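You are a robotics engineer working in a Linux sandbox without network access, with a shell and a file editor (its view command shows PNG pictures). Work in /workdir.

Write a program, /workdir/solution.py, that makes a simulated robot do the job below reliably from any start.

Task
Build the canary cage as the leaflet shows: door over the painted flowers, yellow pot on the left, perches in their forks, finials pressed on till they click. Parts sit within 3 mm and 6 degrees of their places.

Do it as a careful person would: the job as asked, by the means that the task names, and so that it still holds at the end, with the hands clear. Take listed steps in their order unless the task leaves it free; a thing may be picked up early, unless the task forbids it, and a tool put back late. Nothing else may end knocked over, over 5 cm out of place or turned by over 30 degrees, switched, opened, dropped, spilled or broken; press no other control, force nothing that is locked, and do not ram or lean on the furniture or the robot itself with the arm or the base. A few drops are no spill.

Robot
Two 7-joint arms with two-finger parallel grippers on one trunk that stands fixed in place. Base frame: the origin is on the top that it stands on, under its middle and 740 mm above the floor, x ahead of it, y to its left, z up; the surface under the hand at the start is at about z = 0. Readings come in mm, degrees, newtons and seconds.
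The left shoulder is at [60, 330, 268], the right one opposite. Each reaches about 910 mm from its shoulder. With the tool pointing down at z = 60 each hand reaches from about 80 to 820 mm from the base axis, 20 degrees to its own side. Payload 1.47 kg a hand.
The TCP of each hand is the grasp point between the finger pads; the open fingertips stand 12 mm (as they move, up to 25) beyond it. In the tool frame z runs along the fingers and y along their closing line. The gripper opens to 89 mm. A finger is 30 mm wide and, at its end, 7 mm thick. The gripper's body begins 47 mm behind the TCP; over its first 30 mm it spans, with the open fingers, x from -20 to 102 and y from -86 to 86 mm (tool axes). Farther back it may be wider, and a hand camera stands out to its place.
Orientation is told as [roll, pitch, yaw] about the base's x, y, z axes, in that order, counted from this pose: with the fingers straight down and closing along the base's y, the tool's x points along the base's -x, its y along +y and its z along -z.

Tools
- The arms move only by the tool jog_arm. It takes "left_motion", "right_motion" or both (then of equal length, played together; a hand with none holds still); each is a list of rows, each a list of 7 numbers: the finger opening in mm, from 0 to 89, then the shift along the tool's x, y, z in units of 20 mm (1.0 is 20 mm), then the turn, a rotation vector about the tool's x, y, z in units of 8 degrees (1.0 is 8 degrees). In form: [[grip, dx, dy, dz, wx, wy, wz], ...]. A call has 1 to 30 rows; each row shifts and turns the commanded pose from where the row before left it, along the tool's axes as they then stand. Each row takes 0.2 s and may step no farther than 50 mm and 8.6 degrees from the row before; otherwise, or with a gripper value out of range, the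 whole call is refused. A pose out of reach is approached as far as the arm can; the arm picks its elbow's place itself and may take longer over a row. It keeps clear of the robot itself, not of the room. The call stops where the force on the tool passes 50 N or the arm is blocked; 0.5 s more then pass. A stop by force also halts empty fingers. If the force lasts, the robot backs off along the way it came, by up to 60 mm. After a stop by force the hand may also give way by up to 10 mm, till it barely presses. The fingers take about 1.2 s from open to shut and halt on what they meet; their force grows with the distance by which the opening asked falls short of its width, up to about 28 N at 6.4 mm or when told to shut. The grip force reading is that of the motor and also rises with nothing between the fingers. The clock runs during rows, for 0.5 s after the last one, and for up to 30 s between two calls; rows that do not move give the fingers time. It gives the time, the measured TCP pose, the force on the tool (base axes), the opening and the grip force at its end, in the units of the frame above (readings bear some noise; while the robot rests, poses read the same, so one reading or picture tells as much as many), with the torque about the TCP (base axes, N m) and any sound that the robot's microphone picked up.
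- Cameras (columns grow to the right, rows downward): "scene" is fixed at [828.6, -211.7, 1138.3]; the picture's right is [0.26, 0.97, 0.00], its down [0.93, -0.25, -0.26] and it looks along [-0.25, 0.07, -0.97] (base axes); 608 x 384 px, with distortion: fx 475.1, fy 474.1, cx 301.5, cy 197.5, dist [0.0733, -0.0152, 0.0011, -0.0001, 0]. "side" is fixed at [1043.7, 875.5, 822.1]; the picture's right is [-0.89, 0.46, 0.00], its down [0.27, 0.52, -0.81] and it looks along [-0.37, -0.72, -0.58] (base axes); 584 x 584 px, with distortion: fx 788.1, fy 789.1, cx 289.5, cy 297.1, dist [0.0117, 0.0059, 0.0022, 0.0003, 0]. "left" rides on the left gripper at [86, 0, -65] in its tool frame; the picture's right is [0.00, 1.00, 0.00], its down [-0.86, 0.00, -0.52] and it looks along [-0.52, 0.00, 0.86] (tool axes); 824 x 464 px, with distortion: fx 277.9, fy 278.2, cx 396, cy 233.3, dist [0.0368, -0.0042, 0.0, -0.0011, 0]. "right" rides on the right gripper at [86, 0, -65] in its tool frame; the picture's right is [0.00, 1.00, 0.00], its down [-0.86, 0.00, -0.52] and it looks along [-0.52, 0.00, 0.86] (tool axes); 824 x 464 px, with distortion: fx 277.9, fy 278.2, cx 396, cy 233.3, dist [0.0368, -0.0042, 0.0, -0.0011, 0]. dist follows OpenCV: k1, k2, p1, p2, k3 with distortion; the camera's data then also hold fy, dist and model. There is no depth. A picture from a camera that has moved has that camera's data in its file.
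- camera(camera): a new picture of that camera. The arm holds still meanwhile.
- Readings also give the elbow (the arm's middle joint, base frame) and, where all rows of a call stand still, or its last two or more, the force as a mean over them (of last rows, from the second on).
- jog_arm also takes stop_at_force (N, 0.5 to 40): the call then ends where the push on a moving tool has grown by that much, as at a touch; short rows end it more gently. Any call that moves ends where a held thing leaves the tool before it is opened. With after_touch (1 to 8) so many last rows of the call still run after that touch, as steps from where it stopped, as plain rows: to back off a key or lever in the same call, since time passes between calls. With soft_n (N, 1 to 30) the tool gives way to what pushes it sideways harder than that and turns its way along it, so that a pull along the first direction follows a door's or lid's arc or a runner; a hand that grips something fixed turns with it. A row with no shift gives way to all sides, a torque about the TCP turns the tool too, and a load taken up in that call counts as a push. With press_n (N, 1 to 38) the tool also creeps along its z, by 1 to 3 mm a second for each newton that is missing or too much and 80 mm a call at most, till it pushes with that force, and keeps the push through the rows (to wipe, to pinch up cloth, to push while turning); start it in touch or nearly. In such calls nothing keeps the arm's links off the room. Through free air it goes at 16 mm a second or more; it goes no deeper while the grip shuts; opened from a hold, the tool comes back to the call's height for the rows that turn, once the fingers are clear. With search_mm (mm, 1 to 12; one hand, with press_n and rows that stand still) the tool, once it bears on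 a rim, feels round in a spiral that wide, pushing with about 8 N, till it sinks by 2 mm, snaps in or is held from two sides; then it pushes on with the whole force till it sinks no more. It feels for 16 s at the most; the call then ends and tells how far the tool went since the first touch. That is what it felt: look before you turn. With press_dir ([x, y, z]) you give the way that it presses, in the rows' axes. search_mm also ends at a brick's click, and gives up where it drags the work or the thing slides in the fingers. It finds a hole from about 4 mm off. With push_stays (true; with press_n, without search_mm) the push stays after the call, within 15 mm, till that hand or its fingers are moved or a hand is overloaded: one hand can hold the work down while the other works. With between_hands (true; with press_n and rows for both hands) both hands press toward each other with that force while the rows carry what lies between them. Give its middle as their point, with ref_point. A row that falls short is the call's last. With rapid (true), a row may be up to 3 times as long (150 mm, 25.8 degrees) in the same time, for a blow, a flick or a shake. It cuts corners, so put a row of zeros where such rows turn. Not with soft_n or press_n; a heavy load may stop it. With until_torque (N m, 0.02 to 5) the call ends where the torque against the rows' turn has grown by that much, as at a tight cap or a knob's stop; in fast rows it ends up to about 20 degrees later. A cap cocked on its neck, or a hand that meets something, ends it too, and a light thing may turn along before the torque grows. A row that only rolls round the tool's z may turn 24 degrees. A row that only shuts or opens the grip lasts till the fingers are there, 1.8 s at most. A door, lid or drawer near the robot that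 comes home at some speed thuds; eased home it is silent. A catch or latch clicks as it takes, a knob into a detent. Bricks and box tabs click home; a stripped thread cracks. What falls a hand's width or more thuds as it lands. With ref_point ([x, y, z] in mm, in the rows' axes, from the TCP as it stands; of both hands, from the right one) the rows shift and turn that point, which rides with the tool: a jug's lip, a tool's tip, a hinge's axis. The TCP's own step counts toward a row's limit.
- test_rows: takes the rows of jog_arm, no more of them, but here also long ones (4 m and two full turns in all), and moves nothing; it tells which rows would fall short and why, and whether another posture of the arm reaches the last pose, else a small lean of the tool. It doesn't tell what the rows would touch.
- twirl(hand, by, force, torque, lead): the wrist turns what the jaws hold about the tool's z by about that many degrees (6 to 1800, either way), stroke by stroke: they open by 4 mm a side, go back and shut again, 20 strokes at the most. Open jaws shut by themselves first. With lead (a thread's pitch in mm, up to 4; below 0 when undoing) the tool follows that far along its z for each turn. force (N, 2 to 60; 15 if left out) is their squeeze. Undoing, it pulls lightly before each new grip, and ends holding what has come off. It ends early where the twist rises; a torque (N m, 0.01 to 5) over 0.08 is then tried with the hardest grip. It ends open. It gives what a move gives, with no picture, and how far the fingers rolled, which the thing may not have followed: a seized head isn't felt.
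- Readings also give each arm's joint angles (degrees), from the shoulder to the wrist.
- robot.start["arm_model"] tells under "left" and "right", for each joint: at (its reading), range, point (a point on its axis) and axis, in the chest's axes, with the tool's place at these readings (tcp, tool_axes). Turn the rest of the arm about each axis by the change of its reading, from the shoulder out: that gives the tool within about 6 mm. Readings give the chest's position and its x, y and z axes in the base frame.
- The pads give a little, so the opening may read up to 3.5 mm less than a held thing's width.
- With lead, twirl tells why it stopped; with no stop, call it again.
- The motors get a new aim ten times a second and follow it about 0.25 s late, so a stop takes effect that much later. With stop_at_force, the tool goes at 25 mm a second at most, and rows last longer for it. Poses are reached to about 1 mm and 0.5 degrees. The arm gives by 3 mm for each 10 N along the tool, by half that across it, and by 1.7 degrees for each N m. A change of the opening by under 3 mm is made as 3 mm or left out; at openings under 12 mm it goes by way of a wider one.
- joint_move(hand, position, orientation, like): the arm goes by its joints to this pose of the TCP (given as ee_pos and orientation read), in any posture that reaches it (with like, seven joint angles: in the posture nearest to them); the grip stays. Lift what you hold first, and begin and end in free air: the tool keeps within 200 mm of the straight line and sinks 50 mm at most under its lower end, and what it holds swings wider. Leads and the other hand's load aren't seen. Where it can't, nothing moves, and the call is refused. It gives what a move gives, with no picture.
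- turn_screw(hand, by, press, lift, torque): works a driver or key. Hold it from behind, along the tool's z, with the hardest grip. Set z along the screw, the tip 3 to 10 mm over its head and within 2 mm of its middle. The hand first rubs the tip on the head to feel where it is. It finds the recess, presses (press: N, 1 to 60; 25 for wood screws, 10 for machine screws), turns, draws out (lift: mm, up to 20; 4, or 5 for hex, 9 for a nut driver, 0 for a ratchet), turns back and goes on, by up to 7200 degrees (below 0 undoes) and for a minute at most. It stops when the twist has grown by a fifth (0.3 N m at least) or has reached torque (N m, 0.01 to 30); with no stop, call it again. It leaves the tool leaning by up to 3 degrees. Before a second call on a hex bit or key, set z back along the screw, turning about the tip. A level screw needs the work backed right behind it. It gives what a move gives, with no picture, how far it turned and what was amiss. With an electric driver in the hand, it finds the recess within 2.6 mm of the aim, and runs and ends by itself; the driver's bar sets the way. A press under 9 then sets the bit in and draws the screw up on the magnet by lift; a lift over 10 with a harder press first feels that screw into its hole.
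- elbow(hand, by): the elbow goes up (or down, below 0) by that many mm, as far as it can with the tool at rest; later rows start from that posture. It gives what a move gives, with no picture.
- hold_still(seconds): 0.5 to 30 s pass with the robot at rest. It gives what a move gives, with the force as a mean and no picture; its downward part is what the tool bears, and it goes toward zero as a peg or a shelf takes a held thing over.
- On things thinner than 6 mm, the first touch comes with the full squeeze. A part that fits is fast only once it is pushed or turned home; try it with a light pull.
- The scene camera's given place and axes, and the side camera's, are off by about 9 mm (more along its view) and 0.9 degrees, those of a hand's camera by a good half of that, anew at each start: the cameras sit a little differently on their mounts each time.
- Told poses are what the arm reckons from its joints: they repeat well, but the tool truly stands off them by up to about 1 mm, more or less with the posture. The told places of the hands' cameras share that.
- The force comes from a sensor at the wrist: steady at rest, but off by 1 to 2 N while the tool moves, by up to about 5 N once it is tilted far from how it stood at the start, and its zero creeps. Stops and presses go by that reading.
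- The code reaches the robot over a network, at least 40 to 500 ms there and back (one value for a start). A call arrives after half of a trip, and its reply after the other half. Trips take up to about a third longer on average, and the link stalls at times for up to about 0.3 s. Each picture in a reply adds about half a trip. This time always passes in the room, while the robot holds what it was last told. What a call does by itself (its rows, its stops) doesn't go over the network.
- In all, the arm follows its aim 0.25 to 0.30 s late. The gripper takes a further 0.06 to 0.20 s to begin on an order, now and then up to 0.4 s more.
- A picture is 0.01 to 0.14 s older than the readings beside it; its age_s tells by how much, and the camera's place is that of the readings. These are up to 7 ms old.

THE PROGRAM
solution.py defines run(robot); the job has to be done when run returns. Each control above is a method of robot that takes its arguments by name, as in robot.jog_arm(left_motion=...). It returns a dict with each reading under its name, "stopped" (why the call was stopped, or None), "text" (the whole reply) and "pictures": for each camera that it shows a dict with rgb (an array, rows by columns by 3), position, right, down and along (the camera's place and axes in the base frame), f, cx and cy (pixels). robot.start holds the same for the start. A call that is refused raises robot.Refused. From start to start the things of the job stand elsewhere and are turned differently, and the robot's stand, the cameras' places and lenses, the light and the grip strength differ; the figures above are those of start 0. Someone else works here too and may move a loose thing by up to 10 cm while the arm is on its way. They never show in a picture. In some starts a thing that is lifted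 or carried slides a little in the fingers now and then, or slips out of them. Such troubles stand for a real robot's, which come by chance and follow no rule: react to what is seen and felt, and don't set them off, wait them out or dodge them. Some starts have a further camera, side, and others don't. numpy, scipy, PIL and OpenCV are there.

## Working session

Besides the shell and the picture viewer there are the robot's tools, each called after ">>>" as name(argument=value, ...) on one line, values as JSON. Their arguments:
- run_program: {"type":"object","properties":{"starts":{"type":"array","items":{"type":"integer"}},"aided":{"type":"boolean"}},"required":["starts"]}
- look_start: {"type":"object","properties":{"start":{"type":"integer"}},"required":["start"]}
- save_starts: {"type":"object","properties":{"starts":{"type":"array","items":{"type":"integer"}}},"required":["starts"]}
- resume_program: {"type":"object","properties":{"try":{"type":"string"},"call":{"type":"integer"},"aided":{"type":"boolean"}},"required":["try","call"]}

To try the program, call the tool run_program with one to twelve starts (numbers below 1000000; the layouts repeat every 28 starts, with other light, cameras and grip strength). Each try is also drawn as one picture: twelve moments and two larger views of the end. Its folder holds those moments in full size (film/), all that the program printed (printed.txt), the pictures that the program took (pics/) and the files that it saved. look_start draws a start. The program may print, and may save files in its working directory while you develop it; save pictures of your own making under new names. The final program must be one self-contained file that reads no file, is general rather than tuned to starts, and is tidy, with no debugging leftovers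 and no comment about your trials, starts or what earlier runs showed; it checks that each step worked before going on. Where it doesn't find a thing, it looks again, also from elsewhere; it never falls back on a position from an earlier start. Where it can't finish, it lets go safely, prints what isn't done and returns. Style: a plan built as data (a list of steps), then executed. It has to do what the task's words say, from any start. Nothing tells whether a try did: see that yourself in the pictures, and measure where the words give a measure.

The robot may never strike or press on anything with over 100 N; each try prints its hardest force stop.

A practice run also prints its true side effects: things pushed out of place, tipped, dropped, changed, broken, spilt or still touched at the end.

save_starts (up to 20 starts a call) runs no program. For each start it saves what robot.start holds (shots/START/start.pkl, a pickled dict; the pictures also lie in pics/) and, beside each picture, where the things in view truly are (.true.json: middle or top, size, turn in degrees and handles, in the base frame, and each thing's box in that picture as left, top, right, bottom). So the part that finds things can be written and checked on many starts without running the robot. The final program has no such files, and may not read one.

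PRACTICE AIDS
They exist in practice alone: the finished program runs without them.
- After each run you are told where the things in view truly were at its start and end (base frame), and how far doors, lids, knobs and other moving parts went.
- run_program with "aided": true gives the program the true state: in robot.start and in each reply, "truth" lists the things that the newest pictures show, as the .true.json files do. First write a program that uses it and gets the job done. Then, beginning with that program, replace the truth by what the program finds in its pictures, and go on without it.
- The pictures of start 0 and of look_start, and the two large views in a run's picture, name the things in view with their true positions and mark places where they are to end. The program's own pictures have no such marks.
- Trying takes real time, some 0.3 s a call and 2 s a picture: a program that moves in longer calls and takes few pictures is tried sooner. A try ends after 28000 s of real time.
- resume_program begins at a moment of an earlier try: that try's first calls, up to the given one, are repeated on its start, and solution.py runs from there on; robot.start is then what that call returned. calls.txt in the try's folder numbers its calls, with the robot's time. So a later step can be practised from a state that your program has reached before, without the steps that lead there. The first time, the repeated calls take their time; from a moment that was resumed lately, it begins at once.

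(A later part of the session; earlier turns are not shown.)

```bash
cd /workdir && cat src/b_vision.py
```

```text
# -------------------------------------------------------------------------------------- vision

# Ranges of ln(red / green), ln(blue / green) and ln(brightness / that of the table).
COLOURS = {
    'green': [((-1.2, -0.25), (-0.45, -0.02), (-2.0, 1.0))],
    'red': [((0.4, 1.3), (-0.6, 0.05), (-2.0, 1.0))],
    'mat': [((-0.6, -0.13), (0.07, 0.32), (-1.5, 1.0))],
    'blue': [((-1.4, -0.1), (0.31, 1.3), (-2.0, 1.2)), ((-0.3, -0.08), (0.16, 0.4), (0.35, 1.2))],
    'yellow': [((-0.05, 0.35), (-2.2, -0.6), (-2.0, 1.5)), ((-0.02, 0.12), (-0.7, -0.25), (0.2, 1.5))],
    'wood': [((0.08, 0.42), (-0.85, -0.25), (-2.0, 1.5))],
    'bark': [((0.2, 0.7), (-0.5, -0.05), (-1.6, 0.1)), ((0.08, 0.7), (-0.5, 0.0), (-1.6, -0.22))],
    'sand': [((-0.09, 0.09), (-0.26, -0.05), (0.1, 1.2))],
    'grey': [((-0.12, 0.12), (-0.2, 0.1), (-1.0, 1.2))],
    'white': [((-0.12, 0.12), (-0.14, 0.1), (0.25, 1.5))],
    'black': [((-0.3, 0.3), (-0.3, 0.3), (-4.0, -0.4))],
    'table': [((-0.01, 0.2), (-0.34, -0.06), (-0.8, 0.5))],
    'paper': [((-0.14, 0.1), (-0.09, 0.12), (0.0, 1.5))],
}
SOFTNESS = 0.06, 0.05, 0.15
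# How far a camera may differ from what is told: place, turn, focal length (%), centre (pixels).
CAMERA_SPREAD = np.array([5, 5, 7, 0.6, 0.6, 0.6, 0.4, 0.8, 0.8])
POSTURE_SPREAD = np.array([0.6, 0.6, 0.6, 0.15, 0.15, 0.15])      # the tool off its told pose
PROFILE_STEP, EDGE_NOISE = 0.5, 0.7     # pixels
BLEED = 0.4                             # pixels by which a whole outline may look wider
TABLE = (50, -780), (950, 780)          # corners of the area in which things are looked for
random = np.random.default_rng(1)


class View:
    """A picture with its camera; for a hand's camera also with the tool's pose and its opening."""

    def __init__(self, picture, correction, tool=None, opening=89.0):
        self.picture, self.tool, self.opening = picture, tool, opening
        self.cover = [] if tool is None else [solid.moved(tool) for solid in finger_solids(opening)]
        axes = np.array([picture[name] for name in ('right', 'down', 'along')]).T
        self.told = shift(*picture['position'])
        self.told[:3, :3] = Rotation.from_matrix(axes).as_matrix()
        self.correct(correction)
        self.light = cv2.GaussianBlur((picture['rgb'] / np.float32(255)) ** 2, (0, 0), 0.7)
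        self.corner = np.array(self.light.shape[1::-1]) - 1
        self.maps = {}

    def correct(self, correction):
        self.correction, self.pose = correction, self.told @ nudge(correction)
        self.eye = self.pose[:3, 3]
        self.focal = np.array([self.picture['f'], self.picture['fy']]) * (1 + correction[6] / 100)
        self.centre = np.array([self.picture['cx'], self.picture['cy']]) - 0.4 + correction[7:]

    def project(self, points):
        local = (points - self.eye) @ self.pose[:3, :3]
        ahead = local[..., Z] > 0.3 * norm(local)
        x, y = np.moveaxis(local[..., :2] / np.maximum(local[..., 2:], 1e-3), -1, 0)
        x, y = np.where(ahead, x, 3.0), np.where(ahead, y, 0.0)
        k1, k2, p1, p2, k3 = self.picture['dist']
        r = np.minimum(x * x + y * y, 4.0)
        bulge = 1 + r * (k1 + r * (k2 + r * k3))
        return self.centre + self.focal * np.stack([
            x * bulge + 2 * p1 * x * y + p2 * (r + 2 * x * x),
            y * bulge + 2 * p2 * x * y + p1 * (r + 2 * y * y)], -1)

    def inside(self, pixels, border=4):
        return np.all((pixels > border) & (pixels < self.corner - border), -1)

    def sees(self, points, solids):
        seen = self.inside(self.project(points))
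        seen[seen] = ~hidden_by(self.cover + list(solids), points[seen], self.eye)
        return seen

    def pick(self, image, pixels):
        """The values of the pixels nearest to these places."""
        column, row = np.moveaxis(np.clip(np.rint(pixels), 0, self.corner).astype(int), -1, 0)
        return image[row, column]

    @cached_property
    def tones(self):
        red, green, blue = np.moveaxis(np.log(np.sqrt(self.light) + 0.016), -1, 0)
        dull = (np.abs(red - green - 0.07) < 0.09) & (np.abs(blue - green + 0.18) < 0.11)
        table = np.percentile(green[dull & (green > -1.7)], 45) if dull.mean() > 0.03 else -0.9
        return red - green, blue - green, green - table

    def colour(self, *names):
        """How well each pixel shows one of the colours, from 0 to 1."""
        for name in set(names) - set(self.maps):
            within = [[np.minimum(tone - low, high - tone) / soft
                       for tone, (low, high), soft in zip(self.tones, ranges, SOFTNESS)]
                      for ranges in COLOURS[name]]
            self.maps[name] = np.clip(np.min(within, 1).max(0) + 0.5, 0, 1)
        return reduce(np.maximum, [self.maps[name] for name in names])


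def anneal(score, starts, spread, count=600):
    """A random search from several starts, in ever smaller steps; gives the best row."""
    for scale in (1, 0.6, 0.35, 0.2, 0.1, 0.05):
        parents = starts[random.integers(len(starts), size=count)]
        trials = np.vstack([starts, parents + scale * spread * random.normal(size=parents.shape)])
        starts = trials[np.argsort(-score(trials, scale))[:max(3, int(24 * scale))]]
    return starts[0]


def likeness(views, model, poses):
    """How well the colours in the pictures agree with the model at each pose; 1 at best."""
    total = 0.0
    for view in views:
        for colour, weight, points in model.marks:
            pixels = view.project(apply(poses, points))
            inside = view.inside(pixels, 0)
            share = np.sum(view.pick(view.colour(colour), pixels) * inside, -1)
            total = total + weight * share / np.maximum(inside.sum(-1), 0.7 * len(points))
    return total / len(views)


def detect(views, model, solids, near=None, radius=None, count=1, grounds=()):
    """Rough poses in which the pictures may show the model lying, each with its likeness."""
    colour, _, points = model.marks[0]
    step = np.clip(model.size / 12, 3, 16)
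    low, high = TABLE if near is None else (near[:2] - radius, near[:2] + radius)
    places = grid(*[np.arange(a, b, step) for a, b in zip(low, high)], [0])
    found = []
    for rest, ground in itertools.product(model.rests + model.leanings, (*model.grounds, *grounds)):
        pivot = apply(rest, points).mean(0)
        spots = places + (0, 0, ground + pivot[Z])
        for view in views:
            scale = view.focal[0] / norm(spots.mean(0) - view.eye) if len(spots) else 0
            blur = np.ones((1 + 2 * int(model.size * scale / 8),) * 2, np.uint8)
            spots = spots[view.pick(cv2.dilate(view.colour(colour), blur), view.project(spots)) > 0.6]
            spots = spots[view.sees(spots, solids)]
        turning = abs(rest[Z, Z]) < 0.99 or not model.round
        yaws = np.arange(0, 360, 30 if model.size < 60 else 8) if turning else [0]
        lying = shift(*-pivot) @ rest

        def score(rows, _=None):
            return likeness(views, model, flat(*rows.T) @ lying)

        rows = np.c_[np.repeat(spots, len(yaws), 0), np.tile(yaws, len(spots))]
        scores = np.concatenate([score(part) for part in np.array_split(rows, 1 + len(rows) // 5000)])
        for _ in range(count):
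            if len(rows):
                best = anneal(score, rows[[scores.argmax()]], np.array([step, step, 0, 6 * turning]), 120)
                found.append((score(best[None])[0], flat(*best) @ lying))
                apart = norm(rows[:, :2] - best[:2]) > model.size / 2
                rows, scores = rows[apart], scores[apart]
    return sorted(found, key=lambda item: -item[0])


def outline(profile, eye):
    """Points that may lie on the outline of a turned surface, with their directions."""
    rows = [circle(r, z, count=int(4 + 2 * r)) for r, z in profile]
    for (r0, z0), (r1, z1) in zip(profile, profile[1:]):
        side = (r0 + (r1 - r0) * (eye[Z] - z0) / (z1 - z0)) / norm(eye[:2])
        for sign in (-1, 1) if abs(side) < 1 else ():
            a = np.arctan2(eye[Y], eye[X]) + sign * np.arccos(side)
            rows.append(line((r0 * np.cos(a), r0 * np.sin(a), z0),
                             (r1 * np.cos(a), r1 * np.sin(a), z1), max(1.5, (z1 - z0) / 20)))
    return rows


class Edges:
    """Where a picture should show the edges of a model at a pose, and the edges it has there."""

    def __init__(self, view, model, pose, solids):
        eye, own = apply(inv(pose), view.eye[None])[0], model.opaque or model.solids
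        rows = np.vstack(model.edges + outline(model.profile, eye))
        sharp = np.arange(len(rows)) < sum(map(len, model.edges))
        points, rays = rows[:, :3], unit(rows[:, :3] - eye)
        aside = np.cross(rays, rows[:, 3:])
        keep = (norm(aside) > 0.1) & ~hidden_by(own, points, eye)
        keep[keep] = view.sees(apply(pose, points[keep]), solids)
        points, rays, aside = points[keep], rays[keep], unit(aside[keep])
        filled = [hidden_by(own, eye + 9 * (points + 1.2 * sign * aside - eye), eye, 0) for sign in (1, -1)]
        inward = filled[0] * 1 - filled[1]
        keep = np.flatnonzero(sharp[keep] | (inward != 0))
        cells = np.floor(view.project(apply(pose, points[keep])) / 1.5)
        keep = keep[np.unique(cells @ (1, 4096), return_index=True)[1]]
        self.view, self.model, self.pose, self.points = view, model, pose, points[keep]
        shaded = view.tool is not None and norm((view.tool - pose)[:3, 3]) < 40
        self.tint = min(model.tint, 0.2) if shaded else model.tint
        self.outer = inward[keep] != 0      # on the outline; `across` then points into the model
        self.pixels = view.project(apply(pose, self.points))
        along = unit(view.project(apply(pose, self.points + np.cross(aside, rays)[keep])) - self.pixels)
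        self.along, self.across = along, along[:, ::-1] * (-1, 1) * np.where(inward[keep] < 0, -1, 1)[:, None]

    def offsets(self, pose):
        """How far across itself each edge is moved in the picture by another pose."""
        return np.sum((self.view.project(apply(pose, self.points)) - self.pixels) * self.across, -1)

    def scan(self, reach):
        """Looks across each edge for steps in the light that have the model's colour on a side."""
        self.steps = PROFILE_STEP * np.arange(-int(reach / PROFILE_STEP), int(reach / PROFILE_STEP) + 1)
        self.strength = self.place = np.zeros((0, len(self.steps)))
        if not len(self.points):
            return self
        wide = np.r_[self.steps[0] + PROFILE_STEP * np.arange(-4, 0), self.steps,
                     self.steps[-1] + PROFILE_STEP * np.arange(1, 5)]
        places = self.pixels[:, None] + self.across[:, None] * wide[:, None]
        light = sum(cv2.remap(self.view.light, (places + k * self.along[:, None]).astype(np.float32),
                              None, cv2.INTER_LINEAR, borderMode=cv2.BORDER_REPLICATE)
                    for k in (-1, 0, 1))
        slope = norm(light[:, 2:] - light[:, :-2])
        before, at, after = slope[:, 2:-4], slope[:, 3:-3], slope[:, 4:-2]
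        contrast = norm(light[:, 8:] - light[:, :-8]) / (norm(light[:, 8:] + light[:, :-8]) + 0.03)
        colour = self.view.pick(self.view.colour(*self.model.colours), places)
        within, beside = colour[:, 8:], colour[:, :-8]
        if self.model is FINIAL:        # in shade it is known only by being brighter than the ground
            brighter = light[:, 8:, 0] > light[:, :-8, 0]
            within, beside = np.maximum(within, 0.6) * brighter, beside * 0.7
        fitting = np.where(self.outer[:, None], within * (1 - 0.6 * beside), np.maximum(within, beside))
        peak = (at > before) & (at >= after)
        self.strength = peak * np.clip(contrast / 0.1 - 0.3, 0, 1) * (1 - self.tint * (1 - fitting))
        self.place = self.steps + PROFILE_STEP / 2 * (before - after) / np.minimum(
            before - 2 * at + after, -1e-9)
        return self

    def nearness(self, blur):
        """For each place across each edge, how near and how clear a step is, from 0 to 1."""
        gaps = (self.steps[:, None] - self.steps) / blur
        return np.minimum(self.strength @ np.exp(-gaps ** 2 / 2), 1)

    def match(self, blur):
        """The offset of the step that each edge is taken to be, and a weight for it."""
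        weights = self.strength * np.exp(-np.minimum(self.place / blur, 20) ** 2 / 2)
        rows, best = np.arange(len(weights)), weights.argmax(1)
        return np.clip(self.place[rows, best], -20, 20), weights[rows, best]


@dataclass
class Fit:
    pose: np.ndarray
    support: float      # share of the expected edges that the pictures show
    count: int          # of the expected edge points


def fit(views, model, pose, solids, spread, frame=None, riders=()):
    """Moves a model to where its edges agree with the pictures.

    `spread` tells how far the pose may be off, in shifts and turns about the axes of `frame`.
    `riders` are further models that move with it, each with its pose on it.
    """
    if not views:
        return Fit(pose, 0.0, 0)
    if frame is None:
        frame = shift(*apply(pose, model.middle[None])[0])
    spread, six = np.array(spread, float), np.zeros(6)
    pieces = [(model, np.eye(4)), *riders]

    def posed(values):
        return frame @ nudge(values * spread) @ inv(frame) @ pose

    def sighted():
        now, edges = posed(six), []
        for piece, local in pieces:
            screens = solids + [solid.moved(now @ place) for other, place in pieces
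                                if place is not local for solid in other.opaque or other.solids]
            edges += [Edges(view, piece, now @ local, screens) for view in views]
        moves = [posed(six + 0.01 * step) @ inv(now) for step in np.eye(6)]
        slopes = [np.concatenate([e.offsets(move @ e.pose) for e in edges]) for move in moves]
        return edges, np.array(slopes).T * 100

    for width in (1.0, 0.3):
        edges, slopes = sighted()
        if len(slopes) < 6:
            return Fit(pose, 0.0, 0)
        sway = width * np.percentile(norm(slopes), 70)
        reach = np.clip(4 * sway, 4, 70)
        edges, rows, tables = [e.scan(reach) for e in edges], np.arange(len(slopes)), {}

        def score(trials, scale):
            blur = max(0.7, 0.3 * scale * sway)
            if blur not in tables:
                tables[blur] = np.vstack([e.nearness(blur) for e in edges])
            index = np.rint((trials @ slopes.T - edges[0].steps[0]) / PROFILE_STEP).astype(int)
            values = tables[blur][rows, np.clip(index, 0, len(edges[0].steps) - 1)]
            return values.mean(1) - 0.006 * np.sum((six + trials) ** 2, 1)

        six = six + anneal(score, np.zeros((1, 6)), width * np.ones(6), 2500)
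    for blur in (1.5, 1.0, 0.7, 0.6):
        edges, slopes = sighted()
        offsets, weights = np.hstack([e.scan(4).match(blur) for e in edges])
        slopes = np.c_[slopes, BLEED * np.concatenate([e.outer for e in edges])]
        normal = slopes.T * weights / EDGE_NOISE ** 2
        six = six + np.linalg.solve(normal @ slopes + np.eye(7), normal @ offsets - np.r_[six, 0])[:6]
    return Fit(posed(six), weights.mean() if len(weights) else 0.0, len(weights))


def recognise(views, model, solids, near, radius, grounds=(), guesses=()):
    """The fits of a thing near a place, each with a score; the best comes first.

    `grounds` are heights of further tops that it may lie on, `guesses` poses that it may have.
    """
    def scored(pose, spread, handicap=0.0):
        found = fit(views, model, pose, solids, spread)
        evidence = found.support * found.count / (found.count + 12)
        skin = apply(found.pose, model.skin)
        afloat = np.minimum(distance_to(solids, skin), skin[:, Z]).min()
        handicap += np.clip((afloat - 2) / 30, 0, 0.3)
        return evidence + likeness(views, model, found.pose) / 2 - handicap, found

    count = 1 if radius < model.size else 3
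    results = [scored(guess, (3, 3, 1, 1.5, 1.5, 2)) for guess in guesses]
    for _, rough in detect(views, model, solids, near, radius, count, grounds)[:8 * count]:
        middle = shift(*apply(rough, model.middle[None])[0])
        lying = abs(rough[Z, Z]) < 0.5
        for pose in (rough, middle @ turn(Z, 180) @ inv(middle) @ rough)[:1 + lying]:
            results.append(scored(pose, (4, 4, 0.5, 0.5, 0.5, min(1500 / model.size, 25))))
    results.sort(key=lambda item: -item[0])
    if len(views) > 1:      # it may lean on something
        results += [scored(found.pose, (4, 4, 4, 10, 10, 10), 0.07) for _, found in results[:6]]
    return sorted(results, key=lambda item: -item[0])


def calibrate(views, base):
    """Finds the correction of a hand's camera from its pictures of the base and the fingertips.

    Gives the correction, the pose at which this arm sees the base, and the misfit in pixels.
    """
    model, tool, sets = base.model, views[0].tool, []
    for view in views:
        pose = base.pose
        for _, rough in detect([view], model, [], base.middle, 45)[:1]:
            pose = nearest_twin(model, rough, pose)
        sets.append(Edges(view, model, fit([view], model, pose, [], (5, 5, 5, 1, 1, 2)).pose, []).scan(4))
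    spread = np.r_[CAMERA_SPREAD, 30, 30, 5, np.tile(POSTURE_SPREAD, len(views))]

    def arrange(values):
        camera, (x, y, yaw), errors = np.split(values * spread, [9, 12])
        for view in views:
            view.correct(camera)
        return base.pose @ flat(x, y, 0, yaw), errors.reshape(-1, 6)

    def gaps(values):
        pose, errors = arrange(values)
        poses = [pose @ nudge(error) for error in errors] + [tool]
        return np.concatenate([(edges.offsets(pose) - offsets)[weights > 0.3]
                               for edges, pose, (offsets, weights) in zip(sets, poses, matches)])

    def residuals(values, scale):
        gap = gaps(values)
        return np.r_[np.sign(gap) * scale * np.sqrt(np.log1p((gap / scale) ** 2)), values / 2]

    values = np.zeros(len(spread))
    for last in (False, True):
        matches = [edges.match(1.2) for edges in sets]
        for scale in (20, 2, 0.5):
            values = least_squares(residuals, values, args=(scale,)).x
        pose = arrange(values)[0]
        if not last:
            views[0].cover = []
            seen = fit(views[:1], FINGERS, tool, [], (2, 2, 2, 0, 0, 0), tool).pose
            sets.append(Edges(views[0], FINGERS, seen, []).scan(4))
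    return views[0].correction, pose, np.median(np.abs(gaps(values)))


def flower_contrast(view, pose, solids):
    """How much redder than the paint beside them the flowers' places look; None if hidden."""
    flowers = grid(np.add.outer((-28, 0, 28), (-5, 0, 5)).ravel(), [-90.6], (13, 18, 23))
    bare = grid((-90, -75, -60, 60, 75, 90), [-90.6], (13, 18, 23))
    reds = []
    for points in (apply(pose, flowers), apply(pose, bare)):
        seen = view.sees(points, solids)
        if seen.mean() < 0.45:
            return None
        reds.append(np.median(view.pick(view.light, view.project(points[seen]))[:, 0]))
    return np.log((reds[0] + 0.002) / (reds[1] + 0.002))


def nearest_twin(model, pose, like):
    """Of the poses in which the model looks as it does at `pose`, the one most like `like`."""
    twins = pose @ model.symmetry
    twin = twins[np.sum(twins[:, :3, :3] * like[:3, :3], (1, 2)).argmax()]
    return twin @ turn(Z, as_six(inv(twin) @ like)[5]) if model.round else twin
```

```bash
cd /workdir && cat src/c_arm.py src/d_plan.py
```

```text
# ---------------------------------------------------------------------------------------- arms

UPPER_ARM, FOREARM, HAND = (52.5, 0, 293), (-77.5, 0, 342.5), (-76, 0, 246.8)
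JOINT_LOW = np.array([-150, -70, -1, 43, -150, 14, -166])
JOINT_HIGH = np.array([150, 100, 1, 162, 150, 150, 166])
HOP = np.array([40, 30, 30, 40, 60, 40, 100])      # longest step of each joint in one free move
# Spheres that cover the upper arm and the forearm, each in the frame of its link.
UPPER_SPHERES = np.array([(10, 0, 90, 68), (25, 0, 140, 70), (42, 0, 190, 62), (52, 0, 293, 72)])
FOREARM_SPHERES = np.array([(-40, 0, 70, 66), (-77, 0, 150, 55), (-77, 0, 250, 55), (-77, 0, 342, 68)])


class Kinematics:
    """One arm with its third joint at zero, which keeps the elbow up."""

    def __init__(self, shoulder):
        self.shoulder = np.array(shoulder, float)

    def links(self, q):
        """Poses of upper arm, forearm and tool."""
        upper = shift(*self.shoulder) @ turn(Z, q[..., 0]) @ turn(Y, q[..., 1]) @ turn(Z, q[..., 2])
        fore = upper @ shift(*UPPER_ARM) @ turn(Y, q[..., 3])
        wrist = fore @ shift(*FOREARM) @ turn(Z, q[..., 4]) @ turn(Y, q[..., 5])
        return upper, fore, wrist @ shift(*HAND) @ turn(Z, q[..., 6] + 180)

    def tool(self, q):
        return self.links(q)[2]

    def joints(self, tools, slack=0.0):
        """Joint angles for tool poses, and whether each is well within reach."""
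        one, two = norm(UPPER_ARM), norm(FOREARM)
        lean_one, lean_two = (np.arctan2(link[X], link[Z]) for link in (UPPER_ARM, FOREARM))
        axis = tools[..., :3, Z]
        flange = tools[..., :3, 3] - HAND[Z] * axis - self.shoulder
        forearm = unit(flange * (1, 1, 0))
        for _ in range(14):
            wrist = flange + HAND[X] * unit(forearm - axis * np.sum(forearm * axis, -1)[..., None])
            bend = np.arccos(np.clip((norm(wrist) ** 2 - one ** 2 - two ** 2) / (2 * one * two), -1, 1))
            swing = np.arctan2(wrist[..., Y], wrist[..., X])
            pitch = (np.arctan2(norm(wrist[..., :2]), wrist[..., Z]) - lean_one
                     - np.arctan2(two * np.sin(bend), one + two * np.cos(bend)))
            elbow = bend + lean_one - lean_two
            out = np.sin(pitch + elbow)
            forearm = 0.2 * forearm + 0.8 * np.stack(
                [out * np.cos(swing), out * np.sin(swing), np.cos(pitch + elbow)], -1)
        fore = turn(Z, np.degrees(swing)) @ turn(Y, np.degrees(pitch + elbow))
        m = np.swapaxes(fore, -1, -2) @ tools @ turn(Z, 180)
        q = np.degrees(np.stack([
            swing, pitch, 0 * swing, elbow, np.arctan2(m[..., 1, 2], m[..., 0, 2]),
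            np.arccos(np.clip(m[..., 2, 2], -1, 1)), np.arctan2(m[..., 2, 1], -m[..., 2, 0])], -1))
        reached = norm(self.tool(q)[..., :3, 3] - tools[..., :3, 3]) < 0.5
        return q, reached & np.all((q >= JOINT_LOW - slack) & (q <= JOINT_HIGH + slack), -1)

    def clearance(self, q, hand_spheres, solids):
        """Smallest gap between the solids and the arm with its hand, for each row of q."""
        sets = UPPER_SPHERES, FOREARM_SPHERES, hand_spheres
        points = np.concatenate([apply(link, s[:, :3]) for link, s in zip(self.links(q), sets)], -2)
        radii = np.broadcast_to(np.concatenate([s[:, 3] for s in sets]), points.shape[:-1])
        gaps = points[..., Z] - radii
        for solid in solids:
            reach = np.abs(solid.pose[:3, :3]) @ solid.half + 30
            near = np.all(np.abs(points - solid.pose[:3, 3]) < reach + radii[..., None], -1)
            gaps[near] = np.minimum(gaps[near], distance_to([solid], points[near]) - radii[near])
        return gaps.min(-1)

    @staticmethod
    def strain(q):
        """A cost for postures that are stretched, twisted or near a singular wrist."""
        return ((np.maximum(66 - q[..., 3], 0) / 18) ** 2 + (np.maximum(35 - q[..., 5], 0) / 15) ** 2
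                + (np.maximum(np.abs(q[..., 6]) - 130, 0) / 45) ** 2 + (q[..., 6] / 400) ** 2)

    def strain_at(self, tools):
        """The strain at each of some tool poses; it is infinite out of reach."""
        q, reached = self.joints(tools, slack=3)
        return np.where(reached, self.strain(q), np.inf)

    def climb(self, q, height):
        """Joint angles that lift the tool to a height, drawing it in where reach runs out."""
        tool, path = self.tool(q), [q]
        inward = unit((self.shoulder - tool[:3, 3]) * (1, 1, 0))
        while tool[Z, 3] < height - 1:
            draws = np.arange(0, 80, 6.0)[:, None] * inward + (0, 0, min(30, height - tool[Z, 3]))
            options = shift(*draws.T) @ tool
            angles, reached = self.joints(options)
            reached &= np.abs(angles - path[-1]).max(1) < 45
            if not reached.any():
                break
            tool = options[reached.argmax()]
            path.append(angles[reached.argmax()])
        return path

    def fill(self, waypoints):
        """The way through some joint angles, in steps that fit into one row of motion."""
        path = [waypoints[0]]
        for a, b in zip(waypoints, waypoints[1:]):
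            tools = self.tool(np.linspace(a, b, 13))
            travel = norm(np.diff(tools[:, :3, 3], axis=0)).max() * 12
            spin = max(norm(as_six(step)[3:]) for step in inv(tools[:-1]) @ tools[1:]) * 12
            count = int(np.ceil(max(travel / 32, spin / 7, np.abs(b - a).max() / 10)))
            path += list(np.linspace(a, b, count + 1)[1:])

    def route(self, start, goal, spheres, solids, margin=14.0):
        """A clear way between two postures, as postures going up, across and down; or None."""
        def clear(waypoints, gap):
            path = self.fill(waypoints)
            dense = np.vstack([path, (path[1:] + path[:-1]) / 2])
            return self.clearance(dense, spheres, solids).min() >= gap

        tight = np.minimum(self.clearance(np.array([start, goal]), spheres, solids) - 2, margin)
        lowest = min(self.tool(start)[Z, 3], self.tool(goal)[Z, 3])
        for height in np.arange(lowest, 520, 40):
            up, down = self.climb(start, height), self.climb(goal, height)[::-1]
            if not (clear(up, min(tight[0], 4)) and clear(down, min(tight[1], 4))):
                continue
            drawn_in = (up[-1] + down[0]) / 2
            drawn_in[[1, 3, 4, 5]] = -10, 85, 0, 105
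            for across in ([up[-1], down[0]], [up[-1], drawn_in, down[0]]):
                if clear(across, margin):
                    return up, across, down
        return None


def between(start, goal, step, spin):
    """Poses along the straight way from start to goal, both included."""
    change = as_six(inv(start) @ goal)
    count = max(1, int(np.ceil(max(norm(change[:3]) / step, norm(change[3:]) / spin))))
    return np.array([start @ nudge(change * i / count) for i in range(count + 1)])


class Link:
    """Makes the calls to the robot and keeps its newest readings."""

    def __init__(self, robot):
        self.robot, self.reading = robot, robot.start
        self.clicked = False        # whether something was heard to click home

    def call(self, control, **arguments):
        try:
            self.reading = getattr(self.robot, control)(**arguments)
        except self.robot.Refused as refusal:
            raise Trouble(f'the robot refused {control}: {refusal}') from None
        self.clicked |= bool(re.search('heard:.*(snap|click)', self.reading['text']))
        return self.reading

    def picture(self, camera):
        return self.robot.camera(camera=camera)['pictures'][camera]


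class Arm(Kinematics):
    """One arm of the robot, with its gripper and its camera."""

    def __init__(self, link, side):
        start = link.robot.start
        super().__init__(np.add(start['arm_model'][side]['point'][0], start['chest position']))
        self.link, self.side = link, side
        self.aim, self.opening = self.pose, 89.0        # as last asked for
        self.correction = np.zeros(9)       # of its camera
        self.load, self.held = None, 0.0    # the part in its fingers, and their opening on it
        self.gripped = None                 # the pose in which the fingers took it
        sign = np.sign(self.shoulder[Y])
        self.mirror = np.array([-sign, 1, -sign, 1, -sign, 1, -sign])
        self.parking = from_above(320, 460 * sign, 430, 30 * sign)

    def read(self, name):
        return np.array(self.link.reading[f'{self.side}_{name}'], float)

    @property
    def pose(self):
        pose = shift(*self.read('ee_pos'))
        pose[:3, :3] = Rotation.from_euler('xyz', self.read('orientation'), degrees=True).as_matrix()
        return pose @ DOWN

    @property
    def posture(self):
        return self.joints(self.pose)[0]

    @property
    def width(self):
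        return float(self.read('grip_width'))

    @property
    def holding(self):
        return self.width > (2 * self.opening + self.held) / 3

    @property
    def spheres(self):
        if self.load is None:
            return gripper_spheres(self.width)
        return loaded_spheres(self.load.model, self.load.local, self.width)

    def look(self):
        self.link.call('hold_still', seconds=0.5)
        return View(self.link.picture(self.side), self.correction, self.pose, self.width)

    def move(self, control, aim, **arguments):
        """Makes a call that moves the arm to a pose; tells whether it was stopped on the way."""
        stopped = self.link.call(control, **arguments)['stopped']
        astray = norm((self.pose - aim)[:3, 3]) > 6
        self.aim = self.pose if stopped or astray or 'press_n' in arguments else aim
        if self.load is not None and not self.holding:
            raise Slipped(f'it slipped out of the {self.side} hand')
        if stopped and not {'stop_at_force', 'press_n'} & set(arguments):
            raise Trouble(f'the {self.side} arm was stopped: {stopped}')
        return bool(stopped)

    def follow(self, poses, **options):
        """Moves through poses, one row of motion for each; tells whether a touch ended that."""
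        for first in range(0, len(poses), 30):
            way = np.array([self.aim, *poses[first:first + 30]])
            rows = [[self.opening, *(as_six(step) / (20, 20, 20, 8, 8, 8)).tolist()]
                    for step in inv(way[:-1]) @ way[1:]]
            if self.move('jog_arm', way[-1], **{f'{self.side}_motion': rows}, **options):
                return True
        return False

    def glide(self, goal, step=25.0, guard=None):
        """Goes straight to a pose.  With a guard (N), a touch ends the move and True is returned."""
        poses = between(self.aim, goal, step, 5.0)[1:]
        if not self.joints(poses, slack=7)[1].all():
            raise NoWay(f'the {self.side} arm does not reach that far')
        return self.follow(poses, **({'stop_at_force': guard} if guard else {}))

    def carry(self, pose, step=25.0, guard=None):
        """Like glide, but to a pose of the part in the fingers."""
        return self.glide(pose @ inv(self.load.local), step, guard)

    def grip(self, opening):
        opening = float(np.clip(opening, 0, 89))
        if opening != self.opening:
            self.opening = opening
            self.follow([self.aim] * 3)

    def swing(self, posture):
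        """Goes to a posture by the joints, through free air."""
        pose = self.tool(posture)
        angles = Rotation.from_matrix((pose @ DOWN)[:3, :3]).as_euler('xyz', degrees=True)
        self.move('joint_move', pose, hand=self.side, position=pose[:3, 3].tolist(),
                  orientation=angles.tolist(), like=(posture * self.mirror).tolist())

    def travel(self, goal, solids):
        """Goes to a pose by a clear way."""
        posture, reached = self.joints(goal, slack=3)
        way = self.route(self.posture, posture, self.spheres, solids) if reached else None
        if way is None:
            raise NoWay(f'the {self.side} arm has no clear way')
        up, across, down = way
        self.follow(self.tool(self.fill(up)[1:]))
        for a, b in zip(across, across[1:]):
            hops = int(np.ceil(np.max(np.abs(b - a) / HOP)))
            for hop in np.linspace(a, b, hops + 1)[1:]:
                self.swing(hop)
        self.follow(self.tool(self.fill(down)[1:]))


# ------------------------------------------------------------------------------------ planning

BACK_OFF = 55.0         # how far the open hand stands off a grasp before and after it
LEG_COST = 3.0
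REST_SPOTS = ((-132, -118), (135, 20), (135, -110), (130, 110))     # bare places of the kit board


@dataclass
class Seat:
    """A place for a part, and how the part goes in: straight down."""
    holder: Part
    local: np.ndarray
    depth: float                # it is home when it has sunk this far below the rim
    hover: float                # where it is measured, above home
    short: float = 0.0          # the fingers may have to let go this far above home
    asides: tuple = ((0, 0),)   # the hand stands off by one of these, in its x and y, to see it
    grooved: bool = False
    final: bool = True

    @property
    def pose(self):
        return self.holder.pose @ self.local

    @property
    def entered(self):
        """The height above home under which the part has surely passed the rim."""
        return self.depth - min(5, (self.depth - self.short) / 2)


@dataclass
class Leg:
    """One carry: an arm takes the part, seen as lying at `source`, and puts it on a seat."""
    arm: object
    grasp: Grasp
    source: np.ndarray
    seat: Seat
    goal: np.ndarray
    cost: float     # of this carry and of those that have to follow it


def stances(arm, model, pose, grasps, rise, solids):
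    """How well an arm can hold a part at a pose, having come or going up by `rise`.

    Gives a cost for each grasp and each of the part's symmetries; it is infinite where the
    arm does not reach or the hand does not fit.
    """
    tools = pose @ model.symmetry @ np.array([g.tool for g in grasps])[:, None]
    cost = (angle_between(tools[..., :3, Z], np.array([0, 0, -1.0])) / 40) ** 2
    cost[cost > 2.4] = np.inf
    postures = []
    for poses in (shift(z=rise) @ tools, tools, tools @ shift(z=-BACK_OFF)):
        alive = np.isfinite(cost)
        q = np.zeros(cost.shape + (7,))
        q[alive], reached = arm.joints(poses[alive])
        cost[alive] += np.where(reached, arm.strain(q[alive]) / 2, np.inf)
        postures.append(q)
    lifted, at, backed = postures
    cost[np.maximum(np.abs(lifted - at), np.abs(backed - at)).max(-1) > 60] = np.inf
    openings = np.array([g.opening for g in grasps])[:, None]
    for opening in np.unique(openings):
        for q, tightness in ((at, 1.0), ((at + backed) / 2, 0.3), (backed, 0), (lifted, 0)):
            alive = np.isfinite(cost) & (openings == opening)
            gap = arm.clearance(q[alive], gripper_spheres(opening), solids)
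            cost[alive] += np.where(gap > 0, tightness * np.exp(-np.maximum(gap, 0) / 2), np.inf)
    return cost


def loaded_spheres(model, in_hand, width):
    """The spheres of a hand that holds a part."""
    load = np.c_[apply(in_hand, model.spheres[:, :3]), model.spheres[:, 3]]
    return np.vstack([gripper_spheres(width), load])


def rest_seats(model, board, spot):
    """Ways to set a part down on the way, so that it can be taken anew."""
    yaws = range(0, 360, 45)
    if model is POST:
        rests = [turn(Z, yaw) for yaw in yaws]
    elif model.round:
        lying = [rest for rest in model.rests if rest[Z, Z] < 0.5 and rest[Z, Z] > -0.5]
        rests = [rest for rest in model.rests if rest[Z, Z] > 0.5]
        rests += [turn(Z, yaw) @ rest for rest in lying for yaw in yaws]
    else:
        rests = []
    return [Seat(board, shift(*spot, MAT_TOP) @ rest, 0, 30, 3.5 * (model is FINIAL), final=False)
            for rest in rests]


def plan_leg(arms, part, seat, board, solids):
    """The first carry of the cheapest chain of up to three that brings a part to its seat, or None."""
    model, grasps = part.model, part.model.grasps
    own = np.array([g.cost for g in grasps])

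    def table(pose, rise):
        return np.array([stances(arm, model, pose, grasps, rise, solids) for arm in arms])

    def putting(stop):
        costs = table(shift(z=stop.short) @ stop.pose, stop.hover - stop.short)
        if stop.final:
            costs[:, [not g.steady for g in grasps]] = np.inf
        return costs

    def carry(take, put):
        return take.min(2) + put.min(2) + own + LEG_COST

    def feasible(choices):
        """The cheapest of (cost of the rest, seat, table) that has a clear way through the air."""
        totals = np.array([carry(here, put) + rest for rest, _, put in choices])
        for index in np.argsort(totals, axis=None)[:12]:
            c, a, g = np.unravel_index(index, totals.shape)
            if np.isfinite(totals[c, a, g]):
                _, stop, put = choices[c]
                leg = Leg(arms[a], grasps[g], part.pose @ model.symmetry[here[a, g].argmin()],
                          stop, stop.pose @ model.symmetry[put[a, g].argmin()], totals[c, a, g])
                ends = np.array([shift(z=model.lift) @ leg.source, shift(z=stop.hover) @ leg.goal])
                start, end = leg.arm.joints(ends @ leg.grasp.tool)[0]
                spheres = loaded_spheres(model, inv(leg.grasp.tool), leg.grasp.width)
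                if leg.arm.route(start, end, spheres, solids) is not None:
                    return leg
        return None

    here, home = table(part.pose, model.lift), putting(seat)
    direct = feasible([(0.0, seat, home)])
    if (direct and direct.cost < 2 * LEG_COST + 2) or np.isinf(here).all() or np.isinf(home).all():
        return direct
    for spot in REST_SPOTS:
        stops = [stop for stop in rest_seats(model, board, spot) if is_free(model, stop.pose, solids)]
        puts = [putting(stop) for stop in stops]
        takes = [table(stop.pose, model.lift) for stop in stops]
        last = [carry(take, home).min() for take in takes]
        rest = [min(least, min(carry(take, put).min() + more for put, more in zip(puts, last)))
                for take, least in zip(takes, last)]
        leg = stops and feasible(list(zip(rest, stops, puts)))
        if leg:
            return direct if direct and direct.cost < leg.cost else leg
    return direct


def plan_pushes(arms, pose, solids):
    """Arms and tool poses that put the shut fingertips on top of a finial; the best come first."""
    pushes = [pinch(from_above(0, 0, 29, 0, tilt), 0, 0, (tilt / 15) ** 2) for tilt in range(-30, 31, 10)]
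    options = []
    for arm in arms:
        tools = pose @ FINIAL.symmetry @ np.array([push.tool for push in pushes])[:, None]
        costs = stances(arm, FINIAL, pose, pushes, 30, solids) + [[push.cost] for push in pushes]
        costs += norm(arm.joints(tools)[0] - arm.posture) / 100
        options += [(cost, arm, tool) for cost, tool in zip(costs.ravel(), tools.reshape(-1, 4, 4))
                    if np.isfinite(cost)]
    return [option[1:] for option in sorted(options, key=lambda option: option[0])]


def is_free(model, pose, solids):
    """Whether a part could stand at a pose with room round it."""
    points = apply(pose, model.spheres[:, :3])
    points[:, Z] = np.maximum(points[:, Z], MAT_TOP + 9)
    beside = [s for s in solids if s.pose[Z, 3] + s.half[Z] > MAT_TOP + 2]
    return np.all(distance_to(beside, points) > model.spheres[:, 3] + 6)


def viewpoints(arm, points, distances, solids, screens, gap):
    """Tool poses from which the hand's camera looks at the points, with its rays and their costs."""
    sight = np.array([-np.sin(np.radians(22)), 0, np.cos(np.radians(22))])
    rows = grid(range(0, 360, 20), (-15, 0, 20, 35), (-20, 0, 20), distances)
    yaw, pitch, roll, distance = rows.T
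    back = -EYE[:3, 3] - distance[:, None] * sight
    tools = from_above(*points.mean(0), yaw, pitch) @ turn(X, roll) @ shift(*back.T)
    q, reached = arm.joints(tools)
    reached[reached] = arm.clearance(q[reached], arm.spheres, solids) > gap
    tools, q, rows = tools[reached], q[reached], rows[reached]
    rays = tools[:, :3, :3] @ sight
    hidden = [hidden_by(screens, points, (tool @ EYE)[:3, 3]).mean() for tool in tools]
    cost = (arm.strain(q) + 8 * np.array(hidden) + 3 * (rows[:, 3] / distances[0] - 1)
            + (rows[:, 2] / 30) ** 2 + (rows[:, 1] / 45) ** 2 + norm(q - arm.posture) / 200
            + (angle_between(rays, np.array([0, 0, -1.0])) / 35) ** 2)
    return tools, rays, cost
```

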